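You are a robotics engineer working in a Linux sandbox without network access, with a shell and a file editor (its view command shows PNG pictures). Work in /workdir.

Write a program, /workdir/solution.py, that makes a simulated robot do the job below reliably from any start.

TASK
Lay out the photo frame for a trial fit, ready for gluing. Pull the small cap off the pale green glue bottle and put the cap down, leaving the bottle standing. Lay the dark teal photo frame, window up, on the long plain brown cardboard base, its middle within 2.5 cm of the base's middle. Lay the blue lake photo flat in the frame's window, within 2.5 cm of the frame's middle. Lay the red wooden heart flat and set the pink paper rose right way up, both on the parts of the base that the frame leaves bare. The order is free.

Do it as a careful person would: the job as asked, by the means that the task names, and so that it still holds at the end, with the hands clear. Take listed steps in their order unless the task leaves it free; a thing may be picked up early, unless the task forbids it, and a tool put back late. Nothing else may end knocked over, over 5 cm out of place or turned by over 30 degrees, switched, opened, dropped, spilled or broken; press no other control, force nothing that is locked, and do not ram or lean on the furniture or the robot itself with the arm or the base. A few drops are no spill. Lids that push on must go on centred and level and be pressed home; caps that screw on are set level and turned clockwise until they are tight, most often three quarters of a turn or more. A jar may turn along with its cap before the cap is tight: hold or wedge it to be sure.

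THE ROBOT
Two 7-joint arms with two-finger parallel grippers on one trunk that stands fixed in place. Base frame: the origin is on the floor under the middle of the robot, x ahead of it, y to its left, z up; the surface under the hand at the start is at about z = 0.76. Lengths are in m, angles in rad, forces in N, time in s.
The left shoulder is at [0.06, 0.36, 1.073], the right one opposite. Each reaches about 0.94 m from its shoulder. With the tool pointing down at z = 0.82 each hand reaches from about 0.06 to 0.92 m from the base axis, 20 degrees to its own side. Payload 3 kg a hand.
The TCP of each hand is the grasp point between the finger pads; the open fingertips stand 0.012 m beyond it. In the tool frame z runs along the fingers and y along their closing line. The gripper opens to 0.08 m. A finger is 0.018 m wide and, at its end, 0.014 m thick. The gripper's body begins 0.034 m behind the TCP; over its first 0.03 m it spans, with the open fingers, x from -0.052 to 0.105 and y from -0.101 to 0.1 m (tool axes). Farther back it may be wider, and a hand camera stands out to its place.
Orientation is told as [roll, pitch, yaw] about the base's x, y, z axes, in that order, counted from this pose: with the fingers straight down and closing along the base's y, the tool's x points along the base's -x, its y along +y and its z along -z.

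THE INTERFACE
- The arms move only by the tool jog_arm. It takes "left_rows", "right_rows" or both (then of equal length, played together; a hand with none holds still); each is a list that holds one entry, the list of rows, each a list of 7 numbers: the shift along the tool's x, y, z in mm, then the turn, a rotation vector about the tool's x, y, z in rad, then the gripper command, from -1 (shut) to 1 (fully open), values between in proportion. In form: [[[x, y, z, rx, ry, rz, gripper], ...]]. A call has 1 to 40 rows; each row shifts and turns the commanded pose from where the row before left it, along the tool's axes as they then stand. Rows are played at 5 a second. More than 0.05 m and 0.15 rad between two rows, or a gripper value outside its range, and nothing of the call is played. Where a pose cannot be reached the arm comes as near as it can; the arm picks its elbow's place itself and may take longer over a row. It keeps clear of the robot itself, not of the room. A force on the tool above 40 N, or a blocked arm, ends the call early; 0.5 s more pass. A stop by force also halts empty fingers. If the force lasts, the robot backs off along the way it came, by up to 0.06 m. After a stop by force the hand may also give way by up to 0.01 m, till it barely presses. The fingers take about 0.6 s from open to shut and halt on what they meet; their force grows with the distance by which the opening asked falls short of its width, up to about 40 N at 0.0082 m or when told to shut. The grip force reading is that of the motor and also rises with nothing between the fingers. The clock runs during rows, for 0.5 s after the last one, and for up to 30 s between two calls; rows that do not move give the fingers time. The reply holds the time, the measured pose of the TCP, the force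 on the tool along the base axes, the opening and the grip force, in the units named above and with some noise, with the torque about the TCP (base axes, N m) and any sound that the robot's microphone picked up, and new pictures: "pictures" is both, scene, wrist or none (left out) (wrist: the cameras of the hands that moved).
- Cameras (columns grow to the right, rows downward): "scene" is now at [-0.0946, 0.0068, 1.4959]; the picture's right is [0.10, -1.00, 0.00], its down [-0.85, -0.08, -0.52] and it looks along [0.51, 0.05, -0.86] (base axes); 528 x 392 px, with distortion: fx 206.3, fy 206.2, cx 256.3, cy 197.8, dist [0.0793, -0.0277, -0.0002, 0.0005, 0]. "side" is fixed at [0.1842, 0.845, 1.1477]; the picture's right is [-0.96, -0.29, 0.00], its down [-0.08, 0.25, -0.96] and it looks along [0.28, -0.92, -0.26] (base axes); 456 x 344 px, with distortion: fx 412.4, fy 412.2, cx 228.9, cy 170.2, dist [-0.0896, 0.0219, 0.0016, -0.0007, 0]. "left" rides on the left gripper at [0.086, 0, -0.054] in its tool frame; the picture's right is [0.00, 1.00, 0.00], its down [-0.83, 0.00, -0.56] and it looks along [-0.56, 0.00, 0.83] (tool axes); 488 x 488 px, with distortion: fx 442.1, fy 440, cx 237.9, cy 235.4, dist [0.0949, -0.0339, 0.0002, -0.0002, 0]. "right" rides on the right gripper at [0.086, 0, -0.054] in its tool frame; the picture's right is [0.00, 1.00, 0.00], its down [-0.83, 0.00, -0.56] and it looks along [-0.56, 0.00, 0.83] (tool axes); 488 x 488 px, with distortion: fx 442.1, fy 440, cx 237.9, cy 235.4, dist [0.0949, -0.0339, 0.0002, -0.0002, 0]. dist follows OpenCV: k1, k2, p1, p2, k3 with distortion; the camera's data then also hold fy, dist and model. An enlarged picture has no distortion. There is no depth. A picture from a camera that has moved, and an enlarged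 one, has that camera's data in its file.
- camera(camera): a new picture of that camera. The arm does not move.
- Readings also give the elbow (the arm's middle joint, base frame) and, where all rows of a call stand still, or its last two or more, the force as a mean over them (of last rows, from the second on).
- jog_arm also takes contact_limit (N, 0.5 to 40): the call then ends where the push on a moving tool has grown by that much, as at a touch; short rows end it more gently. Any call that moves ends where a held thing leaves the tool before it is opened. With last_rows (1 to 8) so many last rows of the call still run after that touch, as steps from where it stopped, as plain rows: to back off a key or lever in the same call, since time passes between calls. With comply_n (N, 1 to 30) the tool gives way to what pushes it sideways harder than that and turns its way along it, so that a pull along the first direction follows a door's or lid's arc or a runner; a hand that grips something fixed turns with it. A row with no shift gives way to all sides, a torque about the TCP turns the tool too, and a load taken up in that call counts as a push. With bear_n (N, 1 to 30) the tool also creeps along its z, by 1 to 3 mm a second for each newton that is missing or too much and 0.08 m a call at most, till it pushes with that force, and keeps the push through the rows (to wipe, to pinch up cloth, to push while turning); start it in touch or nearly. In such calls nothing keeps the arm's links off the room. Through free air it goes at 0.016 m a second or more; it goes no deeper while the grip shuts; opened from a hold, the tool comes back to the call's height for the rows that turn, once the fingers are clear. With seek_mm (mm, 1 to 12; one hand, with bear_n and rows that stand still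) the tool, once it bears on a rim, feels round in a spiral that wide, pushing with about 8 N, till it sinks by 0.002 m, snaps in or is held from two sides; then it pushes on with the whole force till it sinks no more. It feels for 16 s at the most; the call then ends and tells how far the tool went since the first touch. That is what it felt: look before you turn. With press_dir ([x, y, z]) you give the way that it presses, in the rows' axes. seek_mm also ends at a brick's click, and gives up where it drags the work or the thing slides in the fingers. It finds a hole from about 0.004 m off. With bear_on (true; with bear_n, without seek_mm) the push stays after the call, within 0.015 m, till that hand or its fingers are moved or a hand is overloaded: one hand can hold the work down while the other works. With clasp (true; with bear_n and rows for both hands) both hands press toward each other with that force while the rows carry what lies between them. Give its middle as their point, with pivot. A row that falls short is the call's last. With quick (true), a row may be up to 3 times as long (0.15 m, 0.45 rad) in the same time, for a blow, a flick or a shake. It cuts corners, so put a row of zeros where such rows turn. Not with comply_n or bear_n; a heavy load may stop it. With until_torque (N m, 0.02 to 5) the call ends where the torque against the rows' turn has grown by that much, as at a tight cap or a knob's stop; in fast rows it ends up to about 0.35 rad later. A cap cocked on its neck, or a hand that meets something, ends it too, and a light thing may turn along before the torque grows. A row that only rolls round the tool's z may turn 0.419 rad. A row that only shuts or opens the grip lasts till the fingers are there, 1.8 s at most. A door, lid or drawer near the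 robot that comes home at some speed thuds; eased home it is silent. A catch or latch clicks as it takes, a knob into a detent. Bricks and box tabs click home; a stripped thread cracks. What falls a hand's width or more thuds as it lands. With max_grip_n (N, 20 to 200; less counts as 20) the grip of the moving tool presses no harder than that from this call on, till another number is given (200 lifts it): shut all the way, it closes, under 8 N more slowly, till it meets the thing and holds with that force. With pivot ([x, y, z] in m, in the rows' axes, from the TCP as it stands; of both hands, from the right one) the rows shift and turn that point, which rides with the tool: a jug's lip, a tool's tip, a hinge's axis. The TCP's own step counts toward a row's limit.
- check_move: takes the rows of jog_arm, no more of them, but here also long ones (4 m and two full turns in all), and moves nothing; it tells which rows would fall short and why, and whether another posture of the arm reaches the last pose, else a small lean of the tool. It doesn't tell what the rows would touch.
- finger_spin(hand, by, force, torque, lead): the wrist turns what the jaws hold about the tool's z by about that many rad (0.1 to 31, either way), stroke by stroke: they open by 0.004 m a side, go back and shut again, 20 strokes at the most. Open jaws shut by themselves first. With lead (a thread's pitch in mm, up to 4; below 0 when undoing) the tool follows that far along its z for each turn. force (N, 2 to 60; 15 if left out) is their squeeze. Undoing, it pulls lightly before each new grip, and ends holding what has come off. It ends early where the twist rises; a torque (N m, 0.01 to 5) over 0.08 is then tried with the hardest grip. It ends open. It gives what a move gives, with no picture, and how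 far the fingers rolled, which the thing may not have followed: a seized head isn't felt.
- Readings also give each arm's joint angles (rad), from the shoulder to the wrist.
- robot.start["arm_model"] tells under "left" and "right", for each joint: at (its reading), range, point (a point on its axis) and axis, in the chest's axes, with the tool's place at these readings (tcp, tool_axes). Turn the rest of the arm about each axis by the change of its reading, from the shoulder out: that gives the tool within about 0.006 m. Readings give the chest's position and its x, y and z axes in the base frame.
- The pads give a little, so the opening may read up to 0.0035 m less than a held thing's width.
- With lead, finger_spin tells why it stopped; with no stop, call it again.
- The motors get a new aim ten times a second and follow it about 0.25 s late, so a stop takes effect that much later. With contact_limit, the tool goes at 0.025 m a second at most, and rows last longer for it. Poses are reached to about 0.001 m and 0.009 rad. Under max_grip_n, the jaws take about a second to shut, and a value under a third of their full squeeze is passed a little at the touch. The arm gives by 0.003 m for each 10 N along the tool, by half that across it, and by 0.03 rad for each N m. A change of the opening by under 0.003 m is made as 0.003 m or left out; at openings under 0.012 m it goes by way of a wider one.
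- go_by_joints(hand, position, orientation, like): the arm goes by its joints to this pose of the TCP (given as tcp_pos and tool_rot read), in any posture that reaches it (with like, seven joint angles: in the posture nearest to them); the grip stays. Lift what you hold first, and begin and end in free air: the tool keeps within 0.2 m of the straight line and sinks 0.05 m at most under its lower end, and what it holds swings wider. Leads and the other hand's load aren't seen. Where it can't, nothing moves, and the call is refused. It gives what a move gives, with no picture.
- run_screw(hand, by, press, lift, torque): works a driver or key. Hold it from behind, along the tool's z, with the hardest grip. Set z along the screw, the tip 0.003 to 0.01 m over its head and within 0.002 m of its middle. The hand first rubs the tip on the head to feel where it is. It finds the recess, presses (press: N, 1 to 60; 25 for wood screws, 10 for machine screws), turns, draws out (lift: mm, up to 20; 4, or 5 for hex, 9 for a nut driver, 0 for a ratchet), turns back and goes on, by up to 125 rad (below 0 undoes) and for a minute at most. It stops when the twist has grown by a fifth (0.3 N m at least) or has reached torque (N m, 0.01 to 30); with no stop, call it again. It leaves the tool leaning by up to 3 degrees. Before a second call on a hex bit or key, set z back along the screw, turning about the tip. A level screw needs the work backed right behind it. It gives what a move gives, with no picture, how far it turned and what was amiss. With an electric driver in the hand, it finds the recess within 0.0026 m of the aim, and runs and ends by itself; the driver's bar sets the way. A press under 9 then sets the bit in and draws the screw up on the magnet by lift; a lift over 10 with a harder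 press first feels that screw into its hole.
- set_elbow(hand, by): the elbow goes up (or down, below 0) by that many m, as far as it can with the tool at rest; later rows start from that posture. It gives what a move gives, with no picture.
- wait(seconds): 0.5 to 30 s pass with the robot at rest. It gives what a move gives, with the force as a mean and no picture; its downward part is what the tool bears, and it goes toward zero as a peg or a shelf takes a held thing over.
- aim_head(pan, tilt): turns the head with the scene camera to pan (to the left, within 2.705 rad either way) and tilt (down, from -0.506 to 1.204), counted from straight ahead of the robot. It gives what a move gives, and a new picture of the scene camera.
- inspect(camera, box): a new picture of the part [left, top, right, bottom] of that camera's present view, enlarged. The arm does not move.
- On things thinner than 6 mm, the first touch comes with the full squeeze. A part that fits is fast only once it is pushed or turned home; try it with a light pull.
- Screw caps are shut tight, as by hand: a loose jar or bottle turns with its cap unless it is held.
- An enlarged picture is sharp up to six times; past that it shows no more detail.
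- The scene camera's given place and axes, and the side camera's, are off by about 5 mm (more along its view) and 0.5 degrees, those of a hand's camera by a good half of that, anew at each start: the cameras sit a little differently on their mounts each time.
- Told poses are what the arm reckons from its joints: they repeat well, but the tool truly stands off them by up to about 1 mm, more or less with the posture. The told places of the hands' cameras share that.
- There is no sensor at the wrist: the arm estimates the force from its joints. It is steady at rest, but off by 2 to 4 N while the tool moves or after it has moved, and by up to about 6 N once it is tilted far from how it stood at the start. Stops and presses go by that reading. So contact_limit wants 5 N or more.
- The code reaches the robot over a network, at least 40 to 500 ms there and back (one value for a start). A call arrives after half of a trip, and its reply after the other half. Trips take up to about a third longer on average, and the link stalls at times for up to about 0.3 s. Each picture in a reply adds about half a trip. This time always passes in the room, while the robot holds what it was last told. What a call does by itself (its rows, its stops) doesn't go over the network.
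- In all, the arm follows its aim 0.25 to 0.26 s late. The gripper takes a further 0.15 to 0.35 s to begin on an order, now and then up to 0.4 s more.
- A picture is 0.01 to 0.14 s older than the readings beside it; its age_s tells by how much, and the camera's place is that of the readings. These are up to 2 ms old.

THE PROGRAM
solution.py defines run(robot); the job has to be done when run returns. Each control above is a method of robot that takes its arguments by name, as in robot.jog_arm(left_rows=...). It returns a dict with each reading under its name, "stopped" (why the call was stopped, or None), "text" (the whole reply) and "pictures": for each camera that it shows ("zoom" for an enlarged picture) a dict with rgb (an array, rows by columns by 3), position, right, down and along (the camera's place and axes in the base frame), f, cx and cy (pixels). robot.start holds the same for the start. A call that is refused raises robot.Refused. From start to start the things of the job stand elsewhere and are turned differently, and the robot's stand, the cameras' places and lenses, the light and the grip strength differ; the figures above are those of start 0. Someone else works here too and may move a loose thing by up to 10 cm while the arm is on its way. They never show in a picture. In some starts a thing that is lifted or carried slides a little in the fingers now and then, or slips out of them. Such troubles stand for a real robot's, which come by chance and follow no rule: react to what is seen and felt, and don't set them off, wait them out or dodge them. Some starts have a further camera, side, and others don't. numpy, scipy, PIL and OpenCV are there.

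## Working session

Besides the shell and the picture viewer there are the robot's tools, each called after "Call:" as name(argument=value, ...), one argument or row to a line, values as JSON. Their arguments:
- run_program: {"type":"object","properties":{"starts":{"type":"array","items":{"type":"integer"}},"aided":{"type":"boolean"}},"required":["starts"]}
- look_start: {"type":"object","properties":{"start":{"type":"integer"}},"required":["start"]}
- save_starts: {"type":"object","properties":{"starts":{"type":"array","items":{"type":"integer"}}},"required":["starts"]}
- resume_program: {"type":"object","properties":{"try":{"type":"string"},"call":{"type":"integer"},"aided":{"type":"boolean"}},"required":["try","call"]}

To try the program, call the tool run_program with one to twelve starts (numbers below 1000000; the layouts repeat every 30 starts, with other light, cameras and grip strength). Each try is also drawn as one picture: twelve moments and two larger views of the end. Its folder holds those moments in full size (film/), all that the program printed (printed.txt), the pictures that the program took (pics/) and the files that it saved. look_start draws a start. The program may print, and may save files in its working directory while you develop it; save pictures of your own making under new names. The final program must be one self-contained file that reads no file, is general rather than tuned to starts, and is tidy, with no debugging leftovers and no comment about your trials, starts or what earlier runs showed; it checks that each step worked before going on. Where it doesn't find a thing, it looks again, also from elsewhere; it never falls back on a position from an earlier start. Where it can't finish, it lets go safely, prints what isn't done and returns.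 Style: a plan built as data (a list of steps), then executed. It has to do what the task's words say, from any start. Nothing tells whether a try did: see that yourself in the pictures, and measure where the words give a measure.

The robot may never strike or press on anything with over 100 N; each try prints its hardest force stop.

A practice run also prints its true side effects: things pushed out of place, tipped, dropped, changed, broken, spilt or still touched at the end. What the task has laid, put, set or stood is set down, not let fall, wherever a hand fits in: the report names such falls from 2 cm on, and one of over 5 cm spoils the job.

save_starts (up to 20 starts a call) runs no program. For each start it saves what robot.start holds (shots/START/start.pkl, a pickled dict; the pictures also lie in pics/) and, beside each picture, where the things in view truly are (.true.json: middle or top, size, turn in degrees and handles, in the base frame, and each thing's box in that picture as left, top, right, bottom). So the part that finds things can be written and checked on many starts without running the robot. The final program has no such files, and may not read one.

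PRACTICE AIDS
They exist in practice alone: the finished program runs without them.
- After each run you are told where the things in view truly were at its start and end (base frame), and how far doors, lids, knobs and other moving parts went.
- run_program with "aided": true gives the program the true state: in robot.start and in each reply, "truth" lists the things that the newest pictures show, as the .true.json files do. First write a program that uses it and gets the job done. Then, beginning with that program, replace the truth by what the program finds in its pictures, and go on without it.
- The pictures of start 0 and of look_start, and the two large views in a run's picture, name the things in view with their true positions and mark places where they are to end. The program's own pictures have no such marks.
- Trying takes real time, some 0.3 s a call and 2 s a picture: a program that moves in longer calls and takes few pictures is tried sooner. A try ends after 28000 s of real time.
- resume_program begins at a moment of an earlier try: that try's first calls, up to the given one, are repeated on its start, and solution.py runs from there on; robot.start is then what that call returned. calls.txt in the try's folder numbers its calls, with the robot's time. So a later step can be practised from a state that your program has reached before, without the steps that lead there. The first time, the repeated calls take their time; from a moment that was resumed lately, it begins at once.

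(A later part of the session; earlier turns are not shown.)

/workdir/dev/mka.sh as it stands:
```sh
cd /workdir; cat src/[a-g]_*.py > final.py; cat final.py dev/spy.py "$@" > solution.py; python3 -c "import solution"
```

Call:
run_program(
  starts=[300,301,302,303,305,307,308,309,310,311,312,313],
)

```text
start 300: the program ran to its end; ended at 339 s after 189 calls; force stops 2, the hardest at 40 N; side effects: none; picture: runs/044_start300/film.png
truly, at the start (base frame, m): glue bottle middle [0.503, 0.26, 0.824], turned 53.0 degrees; photo frame middle [0.464, 0.041, 0.765], turned -90.0 degrees; cardboard base top [0.54, -0.184, 0.77], turned 87.0 degrees; lake photo middle [0.6, -0.06, 0.761], its own corners [[0.548, -0.034, 0.76], [0.556, -0.098, 0.76], [0.652, -0.086, 0.76], [0.644, -0.023, 0.76]], 100% lying open; wooden heart middle [0.588, -0.29, 0.762], turned -76.0 degrees; cardboard base middle [0.542, -0.185, 0.765], turned 91.0 degrees; rolled paper rose middle [0.339, -0.341, 0.766], turned -109.0 degrees; glue bottle cap middle [0.503, 0.26, 0.88], turned 53.0 degrees; cardboard dress cut-out middle [0.655, 0.235, 0.762], turned -85.0 degrees; cardboard strut middle [0.7, 0.31, 0.762], turned -102.0 degrees; poppies photo middle [0.575, 0.46, 0.762], its own corners [[0.532, 0.499, 0.76], [0.522, 0.436, 0.76], [0.618, 0.421, 0.76], [0.628, 0.484, 0.76]], 100% lying open; marked backing board middle [0.71, 0.435, 0.762], turned -4.0 degrees; glue brush middle [0.816, 0.343, 0.765], turned -86.0 degrees; masking tape roll middle [0.78, -0.25, 0.769], turned -90.0 degrees; paint brush middle [0.854, 0.373, 0.765], turned -93.0 degrees; glue pot lid middle [0.915, 0.2, 0.807], turned -90.0 degrees
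truly, at the end (base frame, m): glue bottle middle [0.504, 0.26, 0.824], turned 53.0 degrees; photo frame middle [0.542, -0.184, 0.775], turned 176.0 degrees; cardboard base top [0.54, -0.184, 0.77], turned 87.0 degrees; lake photo middle [0.542, -0.187, 0.775], its own corners [[0.577, -0.14, 0.774], [0.513, -0.137, 0.774], [0.508, -0.233, 0.774], [0.571, -0.237, 0.774]], 100% lying open; wooden heart middle [0.626, -0.19, 0.772], turned -84.0 degrees; cardboard base middle [0.542, -0.185, 0.765], turned 91.0 degrees; rolled paper rose middle [0.454, -0.179, 0.776], turned -34.0 degrees; poppies photo middle [0.575, 0.46, 0.762], its own corners [[0.532, 0.499, 0.76], [0.522, 0.436, 0.76], [0.618, 0.421, 0.76], [0.628, 0.484, 0.76]], 100% lying open; glue bottle cap middle [0.4, 0.242, 0.771], turned 36.0 degrees
Trying to lay the frame on the base: the right hand did not get there: stopped in row 8 (right hand): the held thing left the tool; the commanded pose is now the measured one.
Trying to lay the frame on the base: the right hand did not get there: stopped in row 4 (right hand): the held thing left the tool; the commanded pose is now the measured one.
Trying to set the rose right way up on the base: the right hand did not get there: stopped in row 1 (right hand): the force on the tool passed its limit at 40 N (the readings are from after the stop); the commanded pose is now the measured one.
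Trying to set the rose right way up on the base: the right hand did not get there: stopped in row 16 (right hand): the held thing left the tool; the commanded pose is now the measured one.
All done.

start 301: the program ran to its end; ended at 351 s after 216 calls; force stops 0; side effects: none; picture: runs/044_start301/film.png
truly, at the start (base frame, m): glue bottle middle [0.726, 0.083, 0.824], turned 149.0 degrees; photo frame middle [0.363, -0.037, 0.765], turned -90.0 degrees; cardboard base top [0.503, -0.298, 0.77], turned 174.0 degrees; lake photo middle [0.6, -0.06, 0.761], its own corners [[0.548, -0.034, 0.76], [0.556, -0.098, 0.76], [0.652, -0.086, 0.76], [0.644, -0.022, 0.76]], 100% lying open; wooden heart middle [0.678, -0.354, 0.762], turned -167.0 degrees; cardboard base middle [0.504, -0.296, 0.765], turned 177.0 degrees; rolled paper rose middle [0.412, -0.364, 0.766], turned 61.0 degrees; glue bottle cap middle [0.726, 0.083, 0.88], turned 149.0 degrees; cardboard dress cut-out middle [0.655, 0.235, 0.762], turned -85.0 degrees; cardboard strut middle [0.7, 0.31, 0.762], turned -102.0 degrees; glue brush middle [0.816, 0.343, 0.765], turned -86.0 degrees; marked backing board middle [0.71, 0.435, 0.762], turned -4.0 degrees; glue pot lid middle [0.915, 0.2, 0.807], turned -90.0 degrees; paint brush middle [0.854, 0.373, 0.765], turned -93.0 degrees; poppies photo middle [0.575, 0.46, 0.762], its own corners [[0.532, 0.499, 0.76], [0.522, 0.436, 0.76], [0.618, 0.421, 0.76], [0.628, 0.484, 0.76]], 100% lying open; glue pot middle [0.915, 0.2, 0.785], turned -90.0 degrees
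truly, at the end (base frame, m): glue bottle middle [0.723, 0.08, 0.824], turned 151.0 degrees; photo frame middle [0.503, -0.298, 0.775], turned -98.0 degrees; cardboard base top [0.503, -0.298, 0.77], turned 174.0 degrees; lake photo middle [0.506, -0.298, 0.776], its own corners [[0.462, -0.26, 0.774], [0.454, -0.324, 0.774], [0.55, -0.336, 0.774], [0.559, -0.273, 0.774]], 100% lying open; wooden heart middle [0.511, -0.214, 0.772], turned 137.0 degrees; cardboard base middle [0.504, -0.296, 0.765], turned 177.0 degrees; rolled paper rose middle [0.493, -0.385, 0.776], turned 63.0 degrees; poppies photo middle [0.575, 0.46, 0.762], its own corners [[0.532, 0.499, 0.76], [0.522, 0.436, 0.76], [0.618, 0.421, 0.76], [0.628, 0.484, 0.76]], 100% lying open; glue bottle cap middle [0.452, 0.265, 0.771], turned 113.0 degrees
truly, parts that move: printer power key slides from 0 (shut) to 2 (open) mm: -0 at the start, -0 to -0 on the way, -0 at the end; printer print key slides from 0 (shut) to 2 (open) mm: -0 at the start, -0 to -0 on the way, -0 at the end
All done.

start 302: the program ran to its end; ended at 348 s after 243 calls; force stops 0; side effects: none; picture: runs/044_start302/film.png
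truly, at the start (base frame, m): glue bottle middle [0.859, 0.038, 0.824], turned -29.0 degrees; photo frame middle [0.469, 0.002, 0.765], turned -90.0 degrees; cardboard base top [0.644, -0.196, 0.77], turned -172.0 degrees; lake photo middle [0.75, -0.01, 0.761], its own corners [[0.698, 0.016, 0.76], [0.706, -0.048, 0.76], [0.802, -0.036, 0.76], [0.794, 0.028, 0.76]], 100% lying open; wooden heart middle [0.817, -0.244, 0.762], turned -131.0 degrees; cardboard base middle [0.644, -0.194, 0.765], turned -168.0 degrees; rolled paper rose middle [0.549, -0.397, 0.766], turned 6.0 degrees; cardboard dress cut-out middle [0.805, 0.285, 0.762], turned -85.0 degrees; cardboard strut middle [0.85, 0.36, 0.762], turned -102.0 degrees; glue bottle cap middle [0.859, 0.038, 0.88], turned -29.0 degrees; poppies photo middle [0.725, 0.51, 0.762], its own corners [[0.682, 0.549, 0.76], [0.672, 0.486, 0.76], [0.768, 0.471, 0.76], [0.778, 0.534, 0.76]], 100% lying open; green paper sheet middle [0.8, -0.518, 0.762], its own corners [[0.691, -0.373, 0.761], [0.699, -0.668, 0.77], [0.909, -0.661, 0.774], [0.901, -0.367, 0.761]], 100% lying open; marked backing board middle [0.86, 0.485, 0.762], turned -4.0 degrees; masking tape roll middle [0.93, -0.2, 0.769], turned -90.0 degrees
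truly, at the end (base frame, m): glue bottle middle [0.859, 0.038, 0.824], turned -29.0 degrees; photo frame middle [0.646, -0.197, 0.775], turned -84.0 degrees; cardboard base top [0.644, -0.196, 0.77], turned -172.0 degrees; lake photo middle [0.649, -0.199, 0.776], its own corners [[0.596, -0.174, 0.774], [0.605, -0.237, 0.774], [0.701, -0.224, 0.774], [0.692, -0.161, 0.774]], 100% lying open; wooden heart middle [0.631, -0.107, 0.772], turned -141.0 degrees; cardboard base middle [0.644, -0.194, 0.765], turned -168.0 degrees; rolled paper rose middle [0.654, -0.283, 0.776], turned 6.0 degrees; glue bottle cap middle [0.448, 0.268, 0.771], turned -68.0 degrees
truly, parts that move: printer power key slides from 0 (shut) to 2 (open) mm: -0 at the start, -0 to -0 on the way, -0 at the end; printer print key slides from 0 (shut) to 2 (open) mm: -0 at the start, -0 to -0 on the way, -0 at the end; printer lid turns from 0 (shut) to 105 (open) degrees: -0 at the start, -0 to -0 on the way, -0 at the end
All done.

start 303: the program ran to its end; ended at 327 s after 195 calls; force stops 0; side effects: none; picture: runs/044_start303/film.png
truly, at the start (base frame, m): glue bottle middle [0.661, 0.194, 0.824], turned -39.0 degrees; photo frame middle [0.508, -0.033, 0.765], turned -90.0 degrees; cardboard base top [0.63, -0.26, 0.77], turned -4.0 degrees; lake photo middle [0.75, -0.11, 0.761], its own corners [[0.698, -0.084, 0.76], [0.706, -0.148, 0.76], [0.802, -0.136, 0.76], [0.794, -0.072, 0.76]], 100% lying open; wooden heart middle [0.842, -0.278, 0.762], turned 83.0 degrees; cardboard base middle [0.629, -0.262, 0.765], turned 0.0 degrees; rolled paper rose middle [0.594, -0.463, 0.766], turned 120.0 degrees; glue bottle cap middle [0.661,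 0.194, 0.88], turned -39.0 degrees; poppies photo middle [0.725, 0.41, 0.762], its own corners [[0.682, 0.449, 0.76], [0.672, 0.386, 0.76], [0.768, 0.371, 0.76], [0.778, 0.434, 0.76]], 100% lying open; cardboard dress cut-out middle [0.805, 0.185, 0.762], turned -85.0 degrees
truly, at the end (base frame, m): glue bottle middle [0.662, 0.194, 0.824], turned -39.0 degrees; photo frame middle [0.632, -0.26, 0.775], turned -94.0 degrees; cardboard base top [0.63, -0.26, 0.77], turned -4.0 degrees; lake photo middle [0.635, -0.261, 0.776], its own corners [[0.588, -0.227, 0.774], [0.585, -0.291, 0.774], [0.682, -0.296, 0.774], [0.685, -0.232, 0.774]], 100% lying open; wooden heart middle [0.64, -0.173, 0.772], turned 19.0 degrees; cardboard base middle [0.629, -0.262, 0.765], turned 0.0 degrees; rolled paper rose middle [0.623, -0.348, 0.776], turned 121.0 degrees; glue bottle cap middle [0.451, 0.268, 0.771], turned -83.0 degrees
Trying to lay the frame on the base: the frame is not in the fingers (opening 0.0000 m).
All done.

start 305: the program ran to its end; ended at 310 s after 199 calls; force stops 1, the hardest at 40 N; side effects: none; picture: runs/044_start305/film.png
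truly, at the start (base frame, m): glue bottle middle [0.687, 0.16, 0.824], turned 105.0 degrees; photo frame middle [0.513, -0.051, 0.765], turned -90.0 degrees; cardboard base top [0.71, -0.234, 0.77], turned -75.0 degrees; lake photo middle [0.8, -0.06, 0.761], its own corners [[0.748, -0.034, 0.76], [0.756, -0.098, 0.76], [0.852, -0.086, 0.76], [0.844, -0.022, 0.76]], 100% lying open; wooden heart middle [0.831, -0.379, 0.762], turned -63.0 degrees; cardboard base middle [0.708, -0.234, 0.765], turned -71.0 degrees; rolled paper rose middle [0.538, -0.293, 0.766], turned 153.0 degrees; glue bottle cap middle [0.687, 0.16, 0.88], turned 105.0 degrees; cardboard dress cut-out middle [0.855, 0.235, 0.762], turned -85.0 degrees
truly, at the end (base frame, m): glue bottle middle [0.678, 0.165, 0.824], turned 104.0 degrees; photo frame middle [0.709, -0.236, 0.775], turned -167.0 degrees; cardboard base top [0.71, -0.234, 0.77], turned -75.0 degrees; lake photo middle [0.709, -0.239, 0.776], its own corners [[0.729, -0.184, 0.774], [0.667, -0.2, 0.774], [0.69, -0.294, 0.774], [0.752, -0.279, 0.774]], 100% lying open; wooden heart middle [0.786, -0.214, 0.772], turned -119.0 degrees; cardboard base middle [0.708, -0.234, 0.765], turned -71.0 degrees; rolled paper rose middle [0.625, -0.253, 0.776], turned 153.0 degrees
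All done.

start 307: the program ran to its end; ended at 327 s after 211 calls; force stops 0; side effects: none; picture: runs/044_start307/film.png
truly, at the start (base frame, m): glue bottle middle [0.712, 0.216, 0.824], turned -69.0 degrees; photo frame middle [0.509, -0.041, 0.765], turned -90.0 degrees; cardboard base top [0.689, -0.205, 0.77], turned 102.0 degrees; lake photo middle [0.8, -0.06, 0.761], its own corners [[0.748, -0.034, 0.76], [0.756, -0.098, 0.76], [0.852, -0.086, 0.76], [0.844, -0.023, 0.76]], 100% lying open; wooden heart middle [0.804, -0.369, 0.762], turned -102.0 degrees; cardboard base middle [0.691, -0.205, 0.765], turned 106.0 degrees; rolled paper rose middle [0.498, -0.252, 0.766], turned -163.0 degrees; glue bottle cap middle [0.712, 0.216, 0.88], turned -69.0 degrees; cardboard dress cut-out middle [0.855, 0.235, 0.762], turned -85.0 degrees; cardboard strut middle [0.9, 0.31, 0.762], turned -102.0 degrees; poppies photo middle [0.775, 0.46, 0.762], its own corners [[0.732, 0.499, 0.76], [0.722, 0.436, 0.76], [0.818, 0.421, 0.76], [0.828, 0.484, 0.76]], 100% lying open; marked backing board middle [0.91, 0.435, 0.762], turned -4.0 degrees
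truly, at the end (base frame, m): glue bottle middle [0.714, 0.219, 0.824], turned -70.0 degrees; photo frame middle [0.686, -0.207, 0.775], turned -172.0 degrees; cardboard base top [0.689, -0.205, 0.77], turned 102.0 degrees; lake photo middle [0.685, -0.209, 0.776], its own corners [[0.71, -0.156, 0.774], [0.646, -0.166, 0.774], [0.661, -0.262, 0.774], [0.725, -0.252, 0.774]], 100% lying open; wooden heart middle [0.77, -0.19, 0.772], turned -96.0 degrees; cardboard base middle [0.691, -0.205, 0.765], turned 106.0 degrees; rolled paper rose middle [0.602, -0.218, 0.776], turned -164.0 degrees
Trying to lay the heart flat on the base: the heart is not in the fingers (opening 0.0000 m).
All done.

start 308: the program ran to its end; ended at 300 s after 217 calls; force stops 1, the hardest at 40 N; side effects: none; picture: runs/044_start308/film.png
truly, at the start (base frame, m): glue bottle middle [0.783, 0.173, 0.824], turned 68.0 degrees; photo frame middle [0.459, 0.106, 0.765], turned -90.0 degrees; cardboard base top [0.573, -0.179, 0.77], turned -102.0 degrees; lake photo middle [0.65, -0.01, 0.761], its own corners [[0.598, 0.016, 0.76], [0.606, -0.048, 0.76], [0.702, -0.036, 0.76], [0.694, 0.027, 0.76]], 100% lying open; wooden heart middle [0.744, -0.303, 0.762], turned 156.0 degrees; cardboard base middle [0.571, -0.178, 0.765], turned -99.0 degrees; rolled paper rose middle [0.503, -0.311, 0.766], turned -60.0 degrees; glue bottle cap middle [0.783, 0.173, 0.88], turned 68.0 degrees; masking tape roll middle [0.83, -0.2, 0.769], turned -90.0 degrees; green paper sheet middle [0.7, -0.518, 0.762], its own corners [[0.591, -0.373, 0.761], [0.599, -0.668, 0.77], [0.809, -0.661, 0.774], [0.801, -0.367, 0.761]], 100% lying open; cardboard dress cut-out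 middle [0.705, 0.285, 0.762], turned -85.0 degrees
truly, at the end (base frame, m): glue bottle middle [0.788, 0.177, 0.824], turned 69.0 degrees; photo frame middle [0.573, -0.179, 0.775], turned 166.0 degrees; cardboard base top [0.573, -0.179, 0.77], turned -102.0 degrees; lake photo middle [0.573, -0.182, 0.776], its own corners [[0.615, -0.143, 0.774], [0.553, -0.127, 0.774], [0.53, -0.221, 0.774], [0.592, -0.237, 0.774]], 100% lying open; wooden heart middle [0.656, -0.199, 0.772], turned -135.0 degrees; cardboard base middle [0.571, -0.178, 0.765], turned -99.0 degrees; rolled paper rose middle [0.489, -0.157, 0.776], turned -61.0 degrees; glue bottle cap middle [0.453, 0.273, 0.771], turned 23.0 degrees; poppies photo middle [0.625, 0.51, 0.762], its own corners [[0.582, 0.549, 0.76], [0.572, 0.486, 0.76], [0.668, 0.471, 0.76], [0.678, 0.534, 0.76]], 100% lying open
truly, parts that move: printer power key slides from 0 (shut) to 2 (open) mm: -0 at the start, -0 to -0 on the way, -0 at the end
All done.

start 309: the program ran to its end; ended at 331 s after 229 calls; force stops 0; side effects: none; picture: runs/044_start309/film.png
truly, at the start (base frame, m): glue bottle middle [0.801, 0.102, 0.824], turned 27.0 degrees; photo frame middle [0.608, -0.005, 0.765], turned -90.0 degrees; cardboard base top [0.63, -0.21, 0.77], turned -4.0 degrees; lake photo middle [0.75, -0.06, 0.761], its own corners [[0.698, -0.034, 0.76], [0.706, -0.098, 0.76], [0.802, -0.086, 0.76], [0.794, -0.023, 0.76]], 100% lying open; wooden heart middle [0.775, -0.251, 0.762], turned 133.0 degrees; cardboard base middle [0.629, -0.212, 0.765], turned 0.0 degrees; rolled paper rose middle [0.516, -0.382, 0.766], turned -10.0 degrees; glue bottle cap middle [0.801,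 0.102, 0.88], turned 27.0 degrees; masking tape roll middle [0.93, -0.25, 0.769], turned -90.0 degrees; cardboard dress cut-out middle [0.805, 0.235, 0.762], turned -85.0 degrees
truly, at the end (base frame, m): glue bottle middle [0.804, 0.104, 0.824], turned 28.0 degrees; photo frame middle [0.631, -0.209, 0.775], turned -96.0 degrees; cardboard base top [0.63, -0.21, 0.77], turned -4.0 degrees; lake photo middle [0.633, -0.211, 0.776], its own corners [[0.588, -0.175, 0.774], [0.582, -0.239, 0.774], [0.679, -0.246, 0.774], [0.684, -0.183, 0.774]], 100% lying open; wooden heart middle [0.638, -0.124, 0.772], turned 140.0 degrees; cardboard base middle [0.629, -0.212, 0.765], turned 0.0 degrees; rolled paper rose middle [0.624, -0.297, 0.776], turned -11.0 degrees; glue bottle cap middle [0.444, 0.267, 0.771], turned -18.0 degrees
All done.

start 310: the program ran to its end; ended at 332 s after 213 calls; force stops 0; side effects: none; picture: runs/044_start310/film.png
truly, at the start (base frame, m): glue bottle middle [0.75, 0.106, 0.824], turned 121.0 degrees; photo frame middle [0.431, -0.006, 0.765], turned -90.0 degrees; cardboard base top [0.63, -0.26, 0.77], turned -4.0 degrees; lake photo middle [0.75, -0.11, 0.761], its own corners [[0.698, -0.084, 0.76], [0.706, -0.148, 0.76], [0.802, -0.136, 0.76], [0.794, -0.073, 0.76]], 100% lying open; wooden heart middle [0.743, -0.282, 0.762], turned 86.0 degrees; cardboard base middle [0.629, -0.262, 0.765], turned 0.0 degrees; rolled paper rose middle [0.581, -0.418, 0.766], turned 37.0 degrees; glue bottle cap middle [0.75, 0.106, 0.88], turned 121.0 degrees; cardboard dress cut-out middle [0.805, 0.185, 0.762], turned -85.0 degrees; poppies photo middle [0.725, 0.41, 0.762], its own corners [[0.682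, 0.449, 0.76], [0.672, 0.386, 0.76], [0.768, 0.371, 0.76], [0.778, 0.434, 0.76]], 100% lying open; cardboard strut middle [0.85, 0.26, 0.762], turned -102.0 degrees; masking tape roll middle [0.93, -0.3, 0.769], turned -90.0 degrees
truly, at the end (base frame, m): glue bottle middle [0.749, 0.104, 0.824], turned 122.0 degrees; photo frame middle [0.633, -0.261, 0.775], turned -97.0 degrees; cardboard base top [0.631, -0.259, 0.77], turned -4.0 degrees; lake photo middle [0.636, -0.261, 0.776], its own corners [[0.591, -0.225, 0.774], [0.585, -0.288, 0.774], [0.681, -0.298, 0.774], [0.688, -0.234, 0.774]], 100% lying open; wooden heart middle [0.639, -0.179, 0.772], turned 26.0 degrees; cardboard base middle [0.63, -0.261, 0.765], turned 0.0 degrees; rolled paper rose middle [0.626, -0.347, 0.776], turned 36.0 degrees; glue bottle cap middle [0.45, 0.268, 0.771], turned 81.0 degrees
All done.

start 311: the program ran to its end; ended at 376 s after 290 calls; force stops 0; side effects: none; picture: runs/044_start311/film.png
truly, at the start (base frame, m): glue bottle middle [0.828, -0.009, 0.824], turned 152.0 degrees; photo frame middle [0.412, 0.051, 0.765], turned -90.0 degrees; cardboard base top [0.58, -0.21, 0.77], turned -4.0 degrees; lake photo middle [0.7, -0.06, 0.761], its own corners [[0.648, -0.034, 0.76], [0.656, -0.098, 0.76], [0.752, -0.086, 0.76], [0.744, -0.023, 0.76]], 100% lying open; wooden heart middle [0.799, -0.239, 0.762], turned 125.0 degrees; cardboard base middle [0.579, -0.212, 0.765], turned 0.0 degrees; rolled paper rose middle [0.483, -0.359, 0.766], turned -59.0 degrees; cardboard dress cut-out middle [0.755, 0.235, 0.762], turned -85.0 degrees; glue bottle cap middle [0.828, -0.009, 0.88], turned 152.0 degrees; poppies photo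 middle [0.675, 0.46, 0.762], its own corners [[0.632, 0.499, 0.76], [0.622, 0.436, 0.76], [0.718, 0.421, 0.76], [0.728, 0.484, 0.76]], 100% lying open; masking tape roll middle [0.88, -0.25, 0.769], turned -90.0 degrees; cardboard strut middle [0.8, 0.31, 0.762], turned -102.0 degrees; green paper sheet middle [0.75, -0.568, 0.762], its own corners [[0.641, -0.423, 0.761], [0.649, -0.718, 0.77], [0.859, -0.712, 0.774], [0.851, -0.417, 0.761]], 100% lying open
truly, at the end (base frame, m): glue bottle middle [0.826, -0.008, 0.824], turned 151.0 degrees; photo frame middle [0.58, -0.209, 0.775], turned -95.0 degrees; cardboard base top [0.58, -0.21, 0.77], turned -4.0 degrees; lake photo middle [0.584, -0.211, 0.776], its own corners [[0.538, -0.175, 0.774], [0.533, -0.239, 0.774], [0.629, -0.246, 0.774], [0.634, -0.183, 0.774]], 100% lying open; wooden heart middle [0.586, -0.121, 0.772], turned 130.0 degrees; cardboard base middle [0.579, -0.212, 0.765], turned 0.0 degrees; rolled paper rose middle [0.574, -0.297, 0.776], turned -57.0 degrees; glue bottle cap middle [0.449, 0.269, 0.771], turned 117.0 degrees
truly, parts that move: printer power key slides from 0 (shut) to 2 (open) mm: -0 at the start, -0 to -0 on the way, -0 at the end; printer print key slides from 0 (shut) to 2 (open) mm: -0 at the start, -0 to -0 on the way, -0 at the end; printer lid turns from 0 (shut) to 105 (open) degrees: -0 at the start, -0 to -0 on the way, -0 at the end
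Trying to lay the frame on the base: the right hand did not get there: stopped in row 4 (right hand): the held thing left the tool; the commanded pose is now the measured one.
Trying to stand the bottle back in its place: the bottle has shifted in the fingers.
All done.

start 312: the program ran to its end; ended at 433 s after 245 calls; force stops 0; side effects: none; picture: runs/044_start312/film.png
truly, at the start (base frame, m): glue bottle middle [0.841, 0.007, 0.824], turned -130.0 degrees; photo frame middle [0.593, -0.071, 0.765], turned -90.0 degrees; cardboard base top [0.63, -0.26, 0.77], turned -4.0 degrees; lake photo middle [0.75, -0.11, 0.761], its own corners [[0.698, -0.084, 0.76], [0.706, -0.148, 0.76], [0.802, -0.136, 0.76], [0.794, -0.073, 0.76]], 100% lying open; wooden heart middle [0.769, -0.423, 0.762], turned 118.0 degrees; cardboard base middle [0.629, -0.262, 0.765], turned 0.0 degrees; rolled paper rose middle [0.414, -0.383, 0.766], turned 130.0 degrees; glue bottle cap middle [0.841, 0.007, 0.88], turned -130.0 degrees; cardboard dress cut-out middle [0.805, 0.185, 0.762], turned -85.0 degrees; cardboard strut middle [0.85, 0.26, 0.762], turned -102.0 degrees; poppies photo middle [0.725, 0.41, 0.762], its own corners [[0.682, 0.449, 0.76], [0.672, 0.386, 0.76], [0.768, 0.371, 0.76], [0.778, 0.434, 0.76]], 100% lying open; marked backing board middle [0.86, 0.385, 0.762], turned -4.0 degrees; masking tape roll middle [0.93, -0.3, 0.769], turned -90.0 degrees; glue brush middle [0.966, 0.293, 0.765], turned -86.0 degrees; green paper sheet middle [0.8, -0.618, 0.762], its own corners [[0.691, -0.473, 0.761], [0.699, -0.768, 0.77], [0.909, -0.762, 0.774], [0.901, -0.467, 0.761]], 100% lying open
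truly, at the end (base frame, m): glue bottle middle [0.842, 0.007, 0.824], turned -130.0 degrees; photo frame middle [0.632, -0.261, 0.775], turned -95.0 degrees; cardboard base top [0.63, -0.26, 0.77], turned -4.0 degrees; lake photo middle [0.634, -0.262, 0.775], its own corners [[0.588, -0.227, 0.774], [0.584, -0.291, 0.774], [0.681, -0.298, 0.774], [0.685, -0.234, 0.774]], 100% lying open; wooden heart middle [0.624, -0.349, 0.772], turned 52.0 degrees; cardboard base middle [0.629, -0.262, 0.765], turned 0.0 degrees; rolled paper rose middle [0.638, -0.173, 0.776], turned 128.0 degrees; glue bottle cap middle [0.448, 0.267, 0.771], turned -166.0 degrees
truly, parts that move: printer power key slides from 0 (shut) to 2 (open) mm: -0 at the start, -0 to -0 on the way, -0 at the end; printer print key slides from 0 (shut) to 2 (open) mm: -0 at the start, -0 to -0 on the way, -0 at the end
All done.

start 313: the program ran to its end; ended at 345 s after 187 calls; force stops 0; side effects: none; picture: runs/044_start313/film.png
truly, at the start (base frame, m): glue bottle middle [0.581, 0.216, 0.824], turned 5.0 degrees; photo frame middle [0.397, 0.036, 0.765], turned -90.0 degrees; cardboard base top [0.549, -0.201, 0.77], turned 67.0 degrees; lake photo middle [0.65, -0.01, 0.761], its own corners [[0.598, 0.016, 0.76], [0.606, -0.048, 0.76], [0.702, -0.036, 0.76], [0.694, 0.027, 0.76]], 100% lying open; wooden heart middle [0.747, -0.222, 0.762], turned -51.0 degrees; cardboard base middle [0.551, -0.202, 0.765], turned 71.0 degrees; rolled paper rose middle [0.462, -0.346, 0.766], turned 151.0 degrees; glue bottle cap middle [0.581, 0.216, 0.88], turned 5.0 degrees; cardboard dress cut-out middle [0.705, 0.285, 0.762], turned -85.0 degrees; cardboard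 strut middle [0.75, 0.36, 0.762], turned -102.0 degrees; masking tape roll middle [0.83, -0.2, 0.769], turned -90.0 degrees; green paper sheet middle [0.7, -0.518, 0.762], its own corners [[0.591, -0.373, 0.761], [0.599, -0.668, 0.77], [0.809, -0.661, 0.774], [0.801, -0.367, 0.761]], 100% lying open; poppies photo middle [0.625, 0.51, 0.762], its own corners [[0.582, 0.549, 0.76], [0.572, 0.486, 0.76], [0.668, 0.471, 0.76], [0.678, 0.534, 0.76]], 100% lying open; marked backing board middle [0.76, 0.485, 0.762], turned -4.0 degrees
truly, at the end (base frame, m): glue bottle middle [0.577, 0.223, 0.824], turned 5.0 degrees; photo frame middle [0.552, -0.202, 0.775], turned -24.0 degrees; cardboard base top [0.549, -0.201, 0.77], turned 67.0 degrees; lake photo middle [0.551, -0.21, 0.775], its own corners [[0.6, -0.179, 0.774], [0.541, -0.153, 0.774], [0.502, -0.242, 0.774], [0.56, -0.268, 0.774]], 100% lying open; wooden heart middle [0.628, -0.239, 0.772], turned -96.0 degrees; cardboard base middle [0.551, -0.202, 0.765], turned 71.0 degrees; rolled paper rose middle [0.472, -0.166, 0.776], turned 149.0 degrees; glue bottle cap middle [0.451, 0.262, 0.771], turned -25.0 degrees; poppies photo middle [0.625, 0.51, 0.762], its own corners [[0.582, 0.549, 0.76], [0.572, 0.486, 0.76], [0.668, 0.471, 0.76], [0.678, 0.534, 0.76]], 100% lying open
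truly, parts that move: printer power key slides from 0 (shut) to 2 (open) mm: -0 at the start, -0 to -0 on the way, -0 at the end
Trying to lay the frame on the base: the right hand did not get there: stopped in row 7 (right hand): the held thing left the tool; the commanded pose is now the measured one.
Trying to lay the heart flat on the base: the fingers came down on something at the heart.
All done.
```

```bash
cd /workdir; for s in 300 305 308; do echo == $s; awk '/^STEP/{step=$0} {a[NR]=$0} /40 N/&&!/PRINT/{print step; for(i=NR-5;i<=NR;i++) print a[i]; k=3; next} k>0{print; k--}' runs/044_start$s/log.txt | cut -c1-175; done; echo; for f in runs/02[6-9]*/log.txt runs/03[0-7]*/log.txt runs/043*/log.txt; do awk -v f=$f '/^STEP/{step=$0} /40 N/&&!/PRINT/{print f, step, $0}' $f | cut -c1-190; done
```

```text
== 300
STEP set the rose right way up on the base 132
  136 t=253.3 go_ r n=0 p=[0.3554, -0.3427, 0.9695] F=[-0.3, -3.0, -0.9] op=0.0796 
  137 t=255.0 jog r n=4 p=[0.3548, -0.3427, 0.8613] F=[1.0, -2.1, 0.7] op=0.0796 
 see 138 rose 0.78 [ 0.3405 -0.3415  0.76  ] 0.0 
  139 t=256.9 jog r n=5 p=[0.3415, -0.3412, 0.7997] F=[0.4, -1.6, -0.1] op=0.0428 
  140 t=257.7 jog r n=1 p=[0.3414, -0.3417, 0.7907] F=[0.2, -0.7, 0.1] op=0.0428 
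  141 t=262.4 jog r n=25 p=[0.3413, -0.342, 0.7744] F=[-0.7, -1.7, 0.3] op=0.0428 stopped in row 21 (right hand): the force on the tool passed its limit at 40 N (the readings 
STEP set the rose right way up on the base 132
  137 t=255.0 jog r n=4 p=[0.3548, -0.3427, 0.8613] F=[1.0, -2.1, 0.7] op=0.0796 
 see 138 rose 0.78 [ 0.3405 -0.3415  0.76  ] 0.0 
  139 t=256.9 jog r n=5 p=[0.3415, -0.3412, 0.7997] F=[0.4, -1.6, -0.1] op=0.0428 
  140 t=257.7 jog r n=1 p=[0.3414, -0.3417, 0.7907] F=[0.2, -0.7, 0.1] op=0.0428 
  141 t=262.4 jog r n=25 p=[0.3413, -0.342, 0.7744] F=[-0.7, -1.7, 0.3] op=0.0428 stopped in row 21 (right hand): the force on the tool passed its limit at 40 N (the readings 
  142 t=263.1 jog r n=1 p=[0.3408, -0.3416, 0.7739] F=[-0.9, -0.6, -0.5] op=0.0428 stopped in row 1 (right hand): the force on the tool passed its limit at 40 N (the readings 
PRINT Trying to set the rose right way up on the base: the right hand did not get there: stopped in row 1 (right hand): the force on the tool passed its limit at 40 N (the rea
  143 t=266.4 jog r n=14 p=[0.347, -0.3419, 0.9707] F=[0.6, -2.0, -1.3] op=0.0428 
  144 t=270.9 go_ r n=0 p=[0.3756, -0.3211, 0.9698] F=[-2.8, -2.1, -0.9] op=0.0428 
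== 305
STEP set the rose right way up on the base 135
 see 137 rose 0.72 [ 0.5362 -0.2912  0.76  ] 0.0 
  138 t=237.2 jog r n=12 p=[0.5214, -0.2922, 0.8608] F=[-0.1, 0.1, 1.1] op=0.0798 
 see 139 rose 0.79 [ 0.5367 -0.2924  0.76  ] 0.0 
  140 t=239.2 jog r n=5 p=[0.536, -0.2913, 0.7983] F=[0.0, 0.0, 1.3] op=0.0429 
  141 t=240.0 jog r n=1 p=[0.5369, -0.2929, 0.7882] F=[-0.1, -0.6, 1.7] op=0.0429 
  142 t=244.5 jog r n=24 p=[0.5367, -0.2924, 0.7725] F=[0.2, 0.3, 1.0] op=0.0429 stopped in row 20 (right hand): the force on the tool passed its limit at 40 N (the readings a
  143 t=245.3 jog r n=1 p=[0.5368, -0.2924, 0.7732] F=[0.1, 0.1, 0.3] op=0.0429 
  144 t=247.2 jog r n=4 p=[0.5367, -0.2924, 0.7731] F=[0.0, 0.0, 0.2] op=0.0229 
  145 t=249.6 jog r n=9 p=[0.623, -0.2541, 0.8026] F=[-0.2, -0.2, 1.7] op=0.0229 
== 308
STEP pull the cap off and put it down 68
  75 t=82.4 jog r n=4 p=[0.5046, 0.3013, 0.8857] F=[-3.1, 1.0, 0.8] op=0.0126 
  76 t=85.0 jog r n=10 p=[0.5054, 0.3007, 0.9139] F=[-0.6, 0.7, -1.9] op=0.0126 
  77 t=86.6 jog r n=5 p=[0.4521, 0.2708, 0.9139] F=[-0.3, -0.3, 0.3] op=0.0126 
  78 t=88.8 jog r n=8 p=[0.4521, 0.2712, 0.8028] F=[0.5, 1.4, -3.0] op=0.0126 
  79 t=93.8 jog r n=22 p=[0.4524, 0.2713, 0.7768] F=[0.1, 0.0, 2.3] op=0.0126 
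  80 t=95.0 jog r n=2 p=[0.4524, 0.2713, 0.7748] F=[-0.7, 0.6, 0.4] op=0.0286 stopped in row 1 (right hand): the force on the tool passed its limit at 40 N (the readings are f
  81 t=96.4 jog r n=4 p=[0.4525, 0.2708, 0.8244] F=[-0.4, 1.0, 0.7] op=0.0286 
STEP lay the frame on the base 81
  82 t=99.6 jog r n=13 p=[0.6754, -0.125, 1.0096] F=[-0.4, -0.7, -1.3] op=0.0799 

runs/026_start60/log.txt STEP move the heart out of the frame's way 48   60 t=104.2 jog r n=2 p=[0.6301, -0.1874, 0.7829] F=[0.1, -0.1, 0.4] op=0.0432 stopped in row 1 (right hand): the forc
runs/026_start64/log.txt STEP set the rose on the base 145   150 t=284.6 jog r n=24 p=[0.5176, -0.3003, 0.7725] F=[2.0, 0.2, -1.0] op=0.0428 stopped in row 19 (right hand): the force on the 
runs/027_start0/log.txt STEP exp 7   26 t=52.0 jog r n=4 p=[0.2777, -0.2618, 0.7756] F=[0.0, -0.9, -0.5] op=0.0449 stopped in row 4 (right hand): the force on the tool passed its limit at 40
runs/027_start0/log.txt STEP exp 7 SETBACK the right hand did not get there: stopped in row 4 (right hand): the force on the tool passed its limit at 40 N (the readings are from after the st
runs/028_start11/log.txt STEP exp 7   119 t=239.8 jog r n=4 p=[0.4242, -0.1094, 0.7752] F=[-1.4, -2.6, -0.3] op=0.0449 stopped in row 3 (right hand): the force on the tool passed its limit a
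runs/028_start23/log.txt STEP exp 7   24 t=45.4 jog r n=10 p=[0.4239, -0.38, 0.7746] F=[1.9, -1.0, 0.7] op=0.0451 stopped in row 10 (right hand): the force on the tool passed its limit at 40
runs/028_start23/log.txt STEP exp 7   26 t=47.4 jog r n=4 p=[0.4239, -0.3796, 0.7749] F=[2.1, -2.8, -0.2] op=0.0451 stopped in row 3 (right hand): the force on the tool passed its limit at 4
runs/028_start23/log.txt STEP exp 7   117 t=230.0 jog r n=3 p=[0.4242, -0.3734, 0.7752] F=[0.5, -0.2, -1.5] op=0.0451 stopped in row 3 (right hand): the force on the tool passed its limit at
runs/029_start13/log.txt STEP set the rose right way up on the base 41  see 131 rose 0.40 NONE 
runs/029_start13/log.txt STEP set the rose right way up on the base 41  see 274 rose 0.40 NONE 
runs/029_start13/log.txt STEP set the rose right way up on the base 291  see 426 rose 0.40 NONE 
runs/029_start13/log.txt STEP set the rose right way up on the base 291  see 452 rose 0.40 NONE 
runs/029_start13/log.txt STEP set the rose right way up on the base 291  see 516 rose 0.40 NONE 
runs/029_start13/log.txt STEP set the rose right way up on the base 291  see 546 rose 0.40 NONE 
runs/029_start13/log.txt STEP overturn 606  see 610 rose 0.40 NONE 
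runs/029_start13/log.txt STEP overturn 606  see 634 rose 0.40 NONE 
runs/029_start13/log.txt STEP overturn 606  see 665 rose 0.40 NONE 
runs/029_start13/log.txt STEP set the rose right way up on the base 1355  see 1450 rose 0.40 NONE 
runs/029_start13/log.txt STEP set the rose right way up on the base 1355  see 1522 rose 0.40 NONE 
runs/029_start13/log.txt STEP set the rose right way up on the base 1355  see 1567 rose 0.40 NONE 
runs/029_start13/log.txt STEP set the rose right way up on the base 1629  see 1704 rose 0.40 NONE 
runs/033_start72/log.txt STEP lay the photo in the window 111  see 178 photo 0.40 NONE 
runs/033_start72/log.txt STEP lay the photo in the window 771  see 934 photo 0.40 NONE 
runs/033_start72/log.txt STEP lay the photo in the window 771  see 936 photo 0.40 NONE 
runs/037_start112/log.txt STEP lay the heart on the base 142   186 t=310.2 jog r n=4 p=[0.9006, -0.2954, 0.7787] F=[-3.0, 0.3, 4.6] op=0.0102 stopped in row 3 (right hand): the force on the 
```

```bash
cd /workdir && sh dev/mka.sh && cp final.py solution.py && wc -l solution.py && awk 'length>120' solution.py | head && python -m pyflakes solution.py; grep -n "open(\|pickle\|debug\|start 0\|trial" solution.py | head -20
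```

```text
1685 solution.py
python3.13: No module named pyflakes
```

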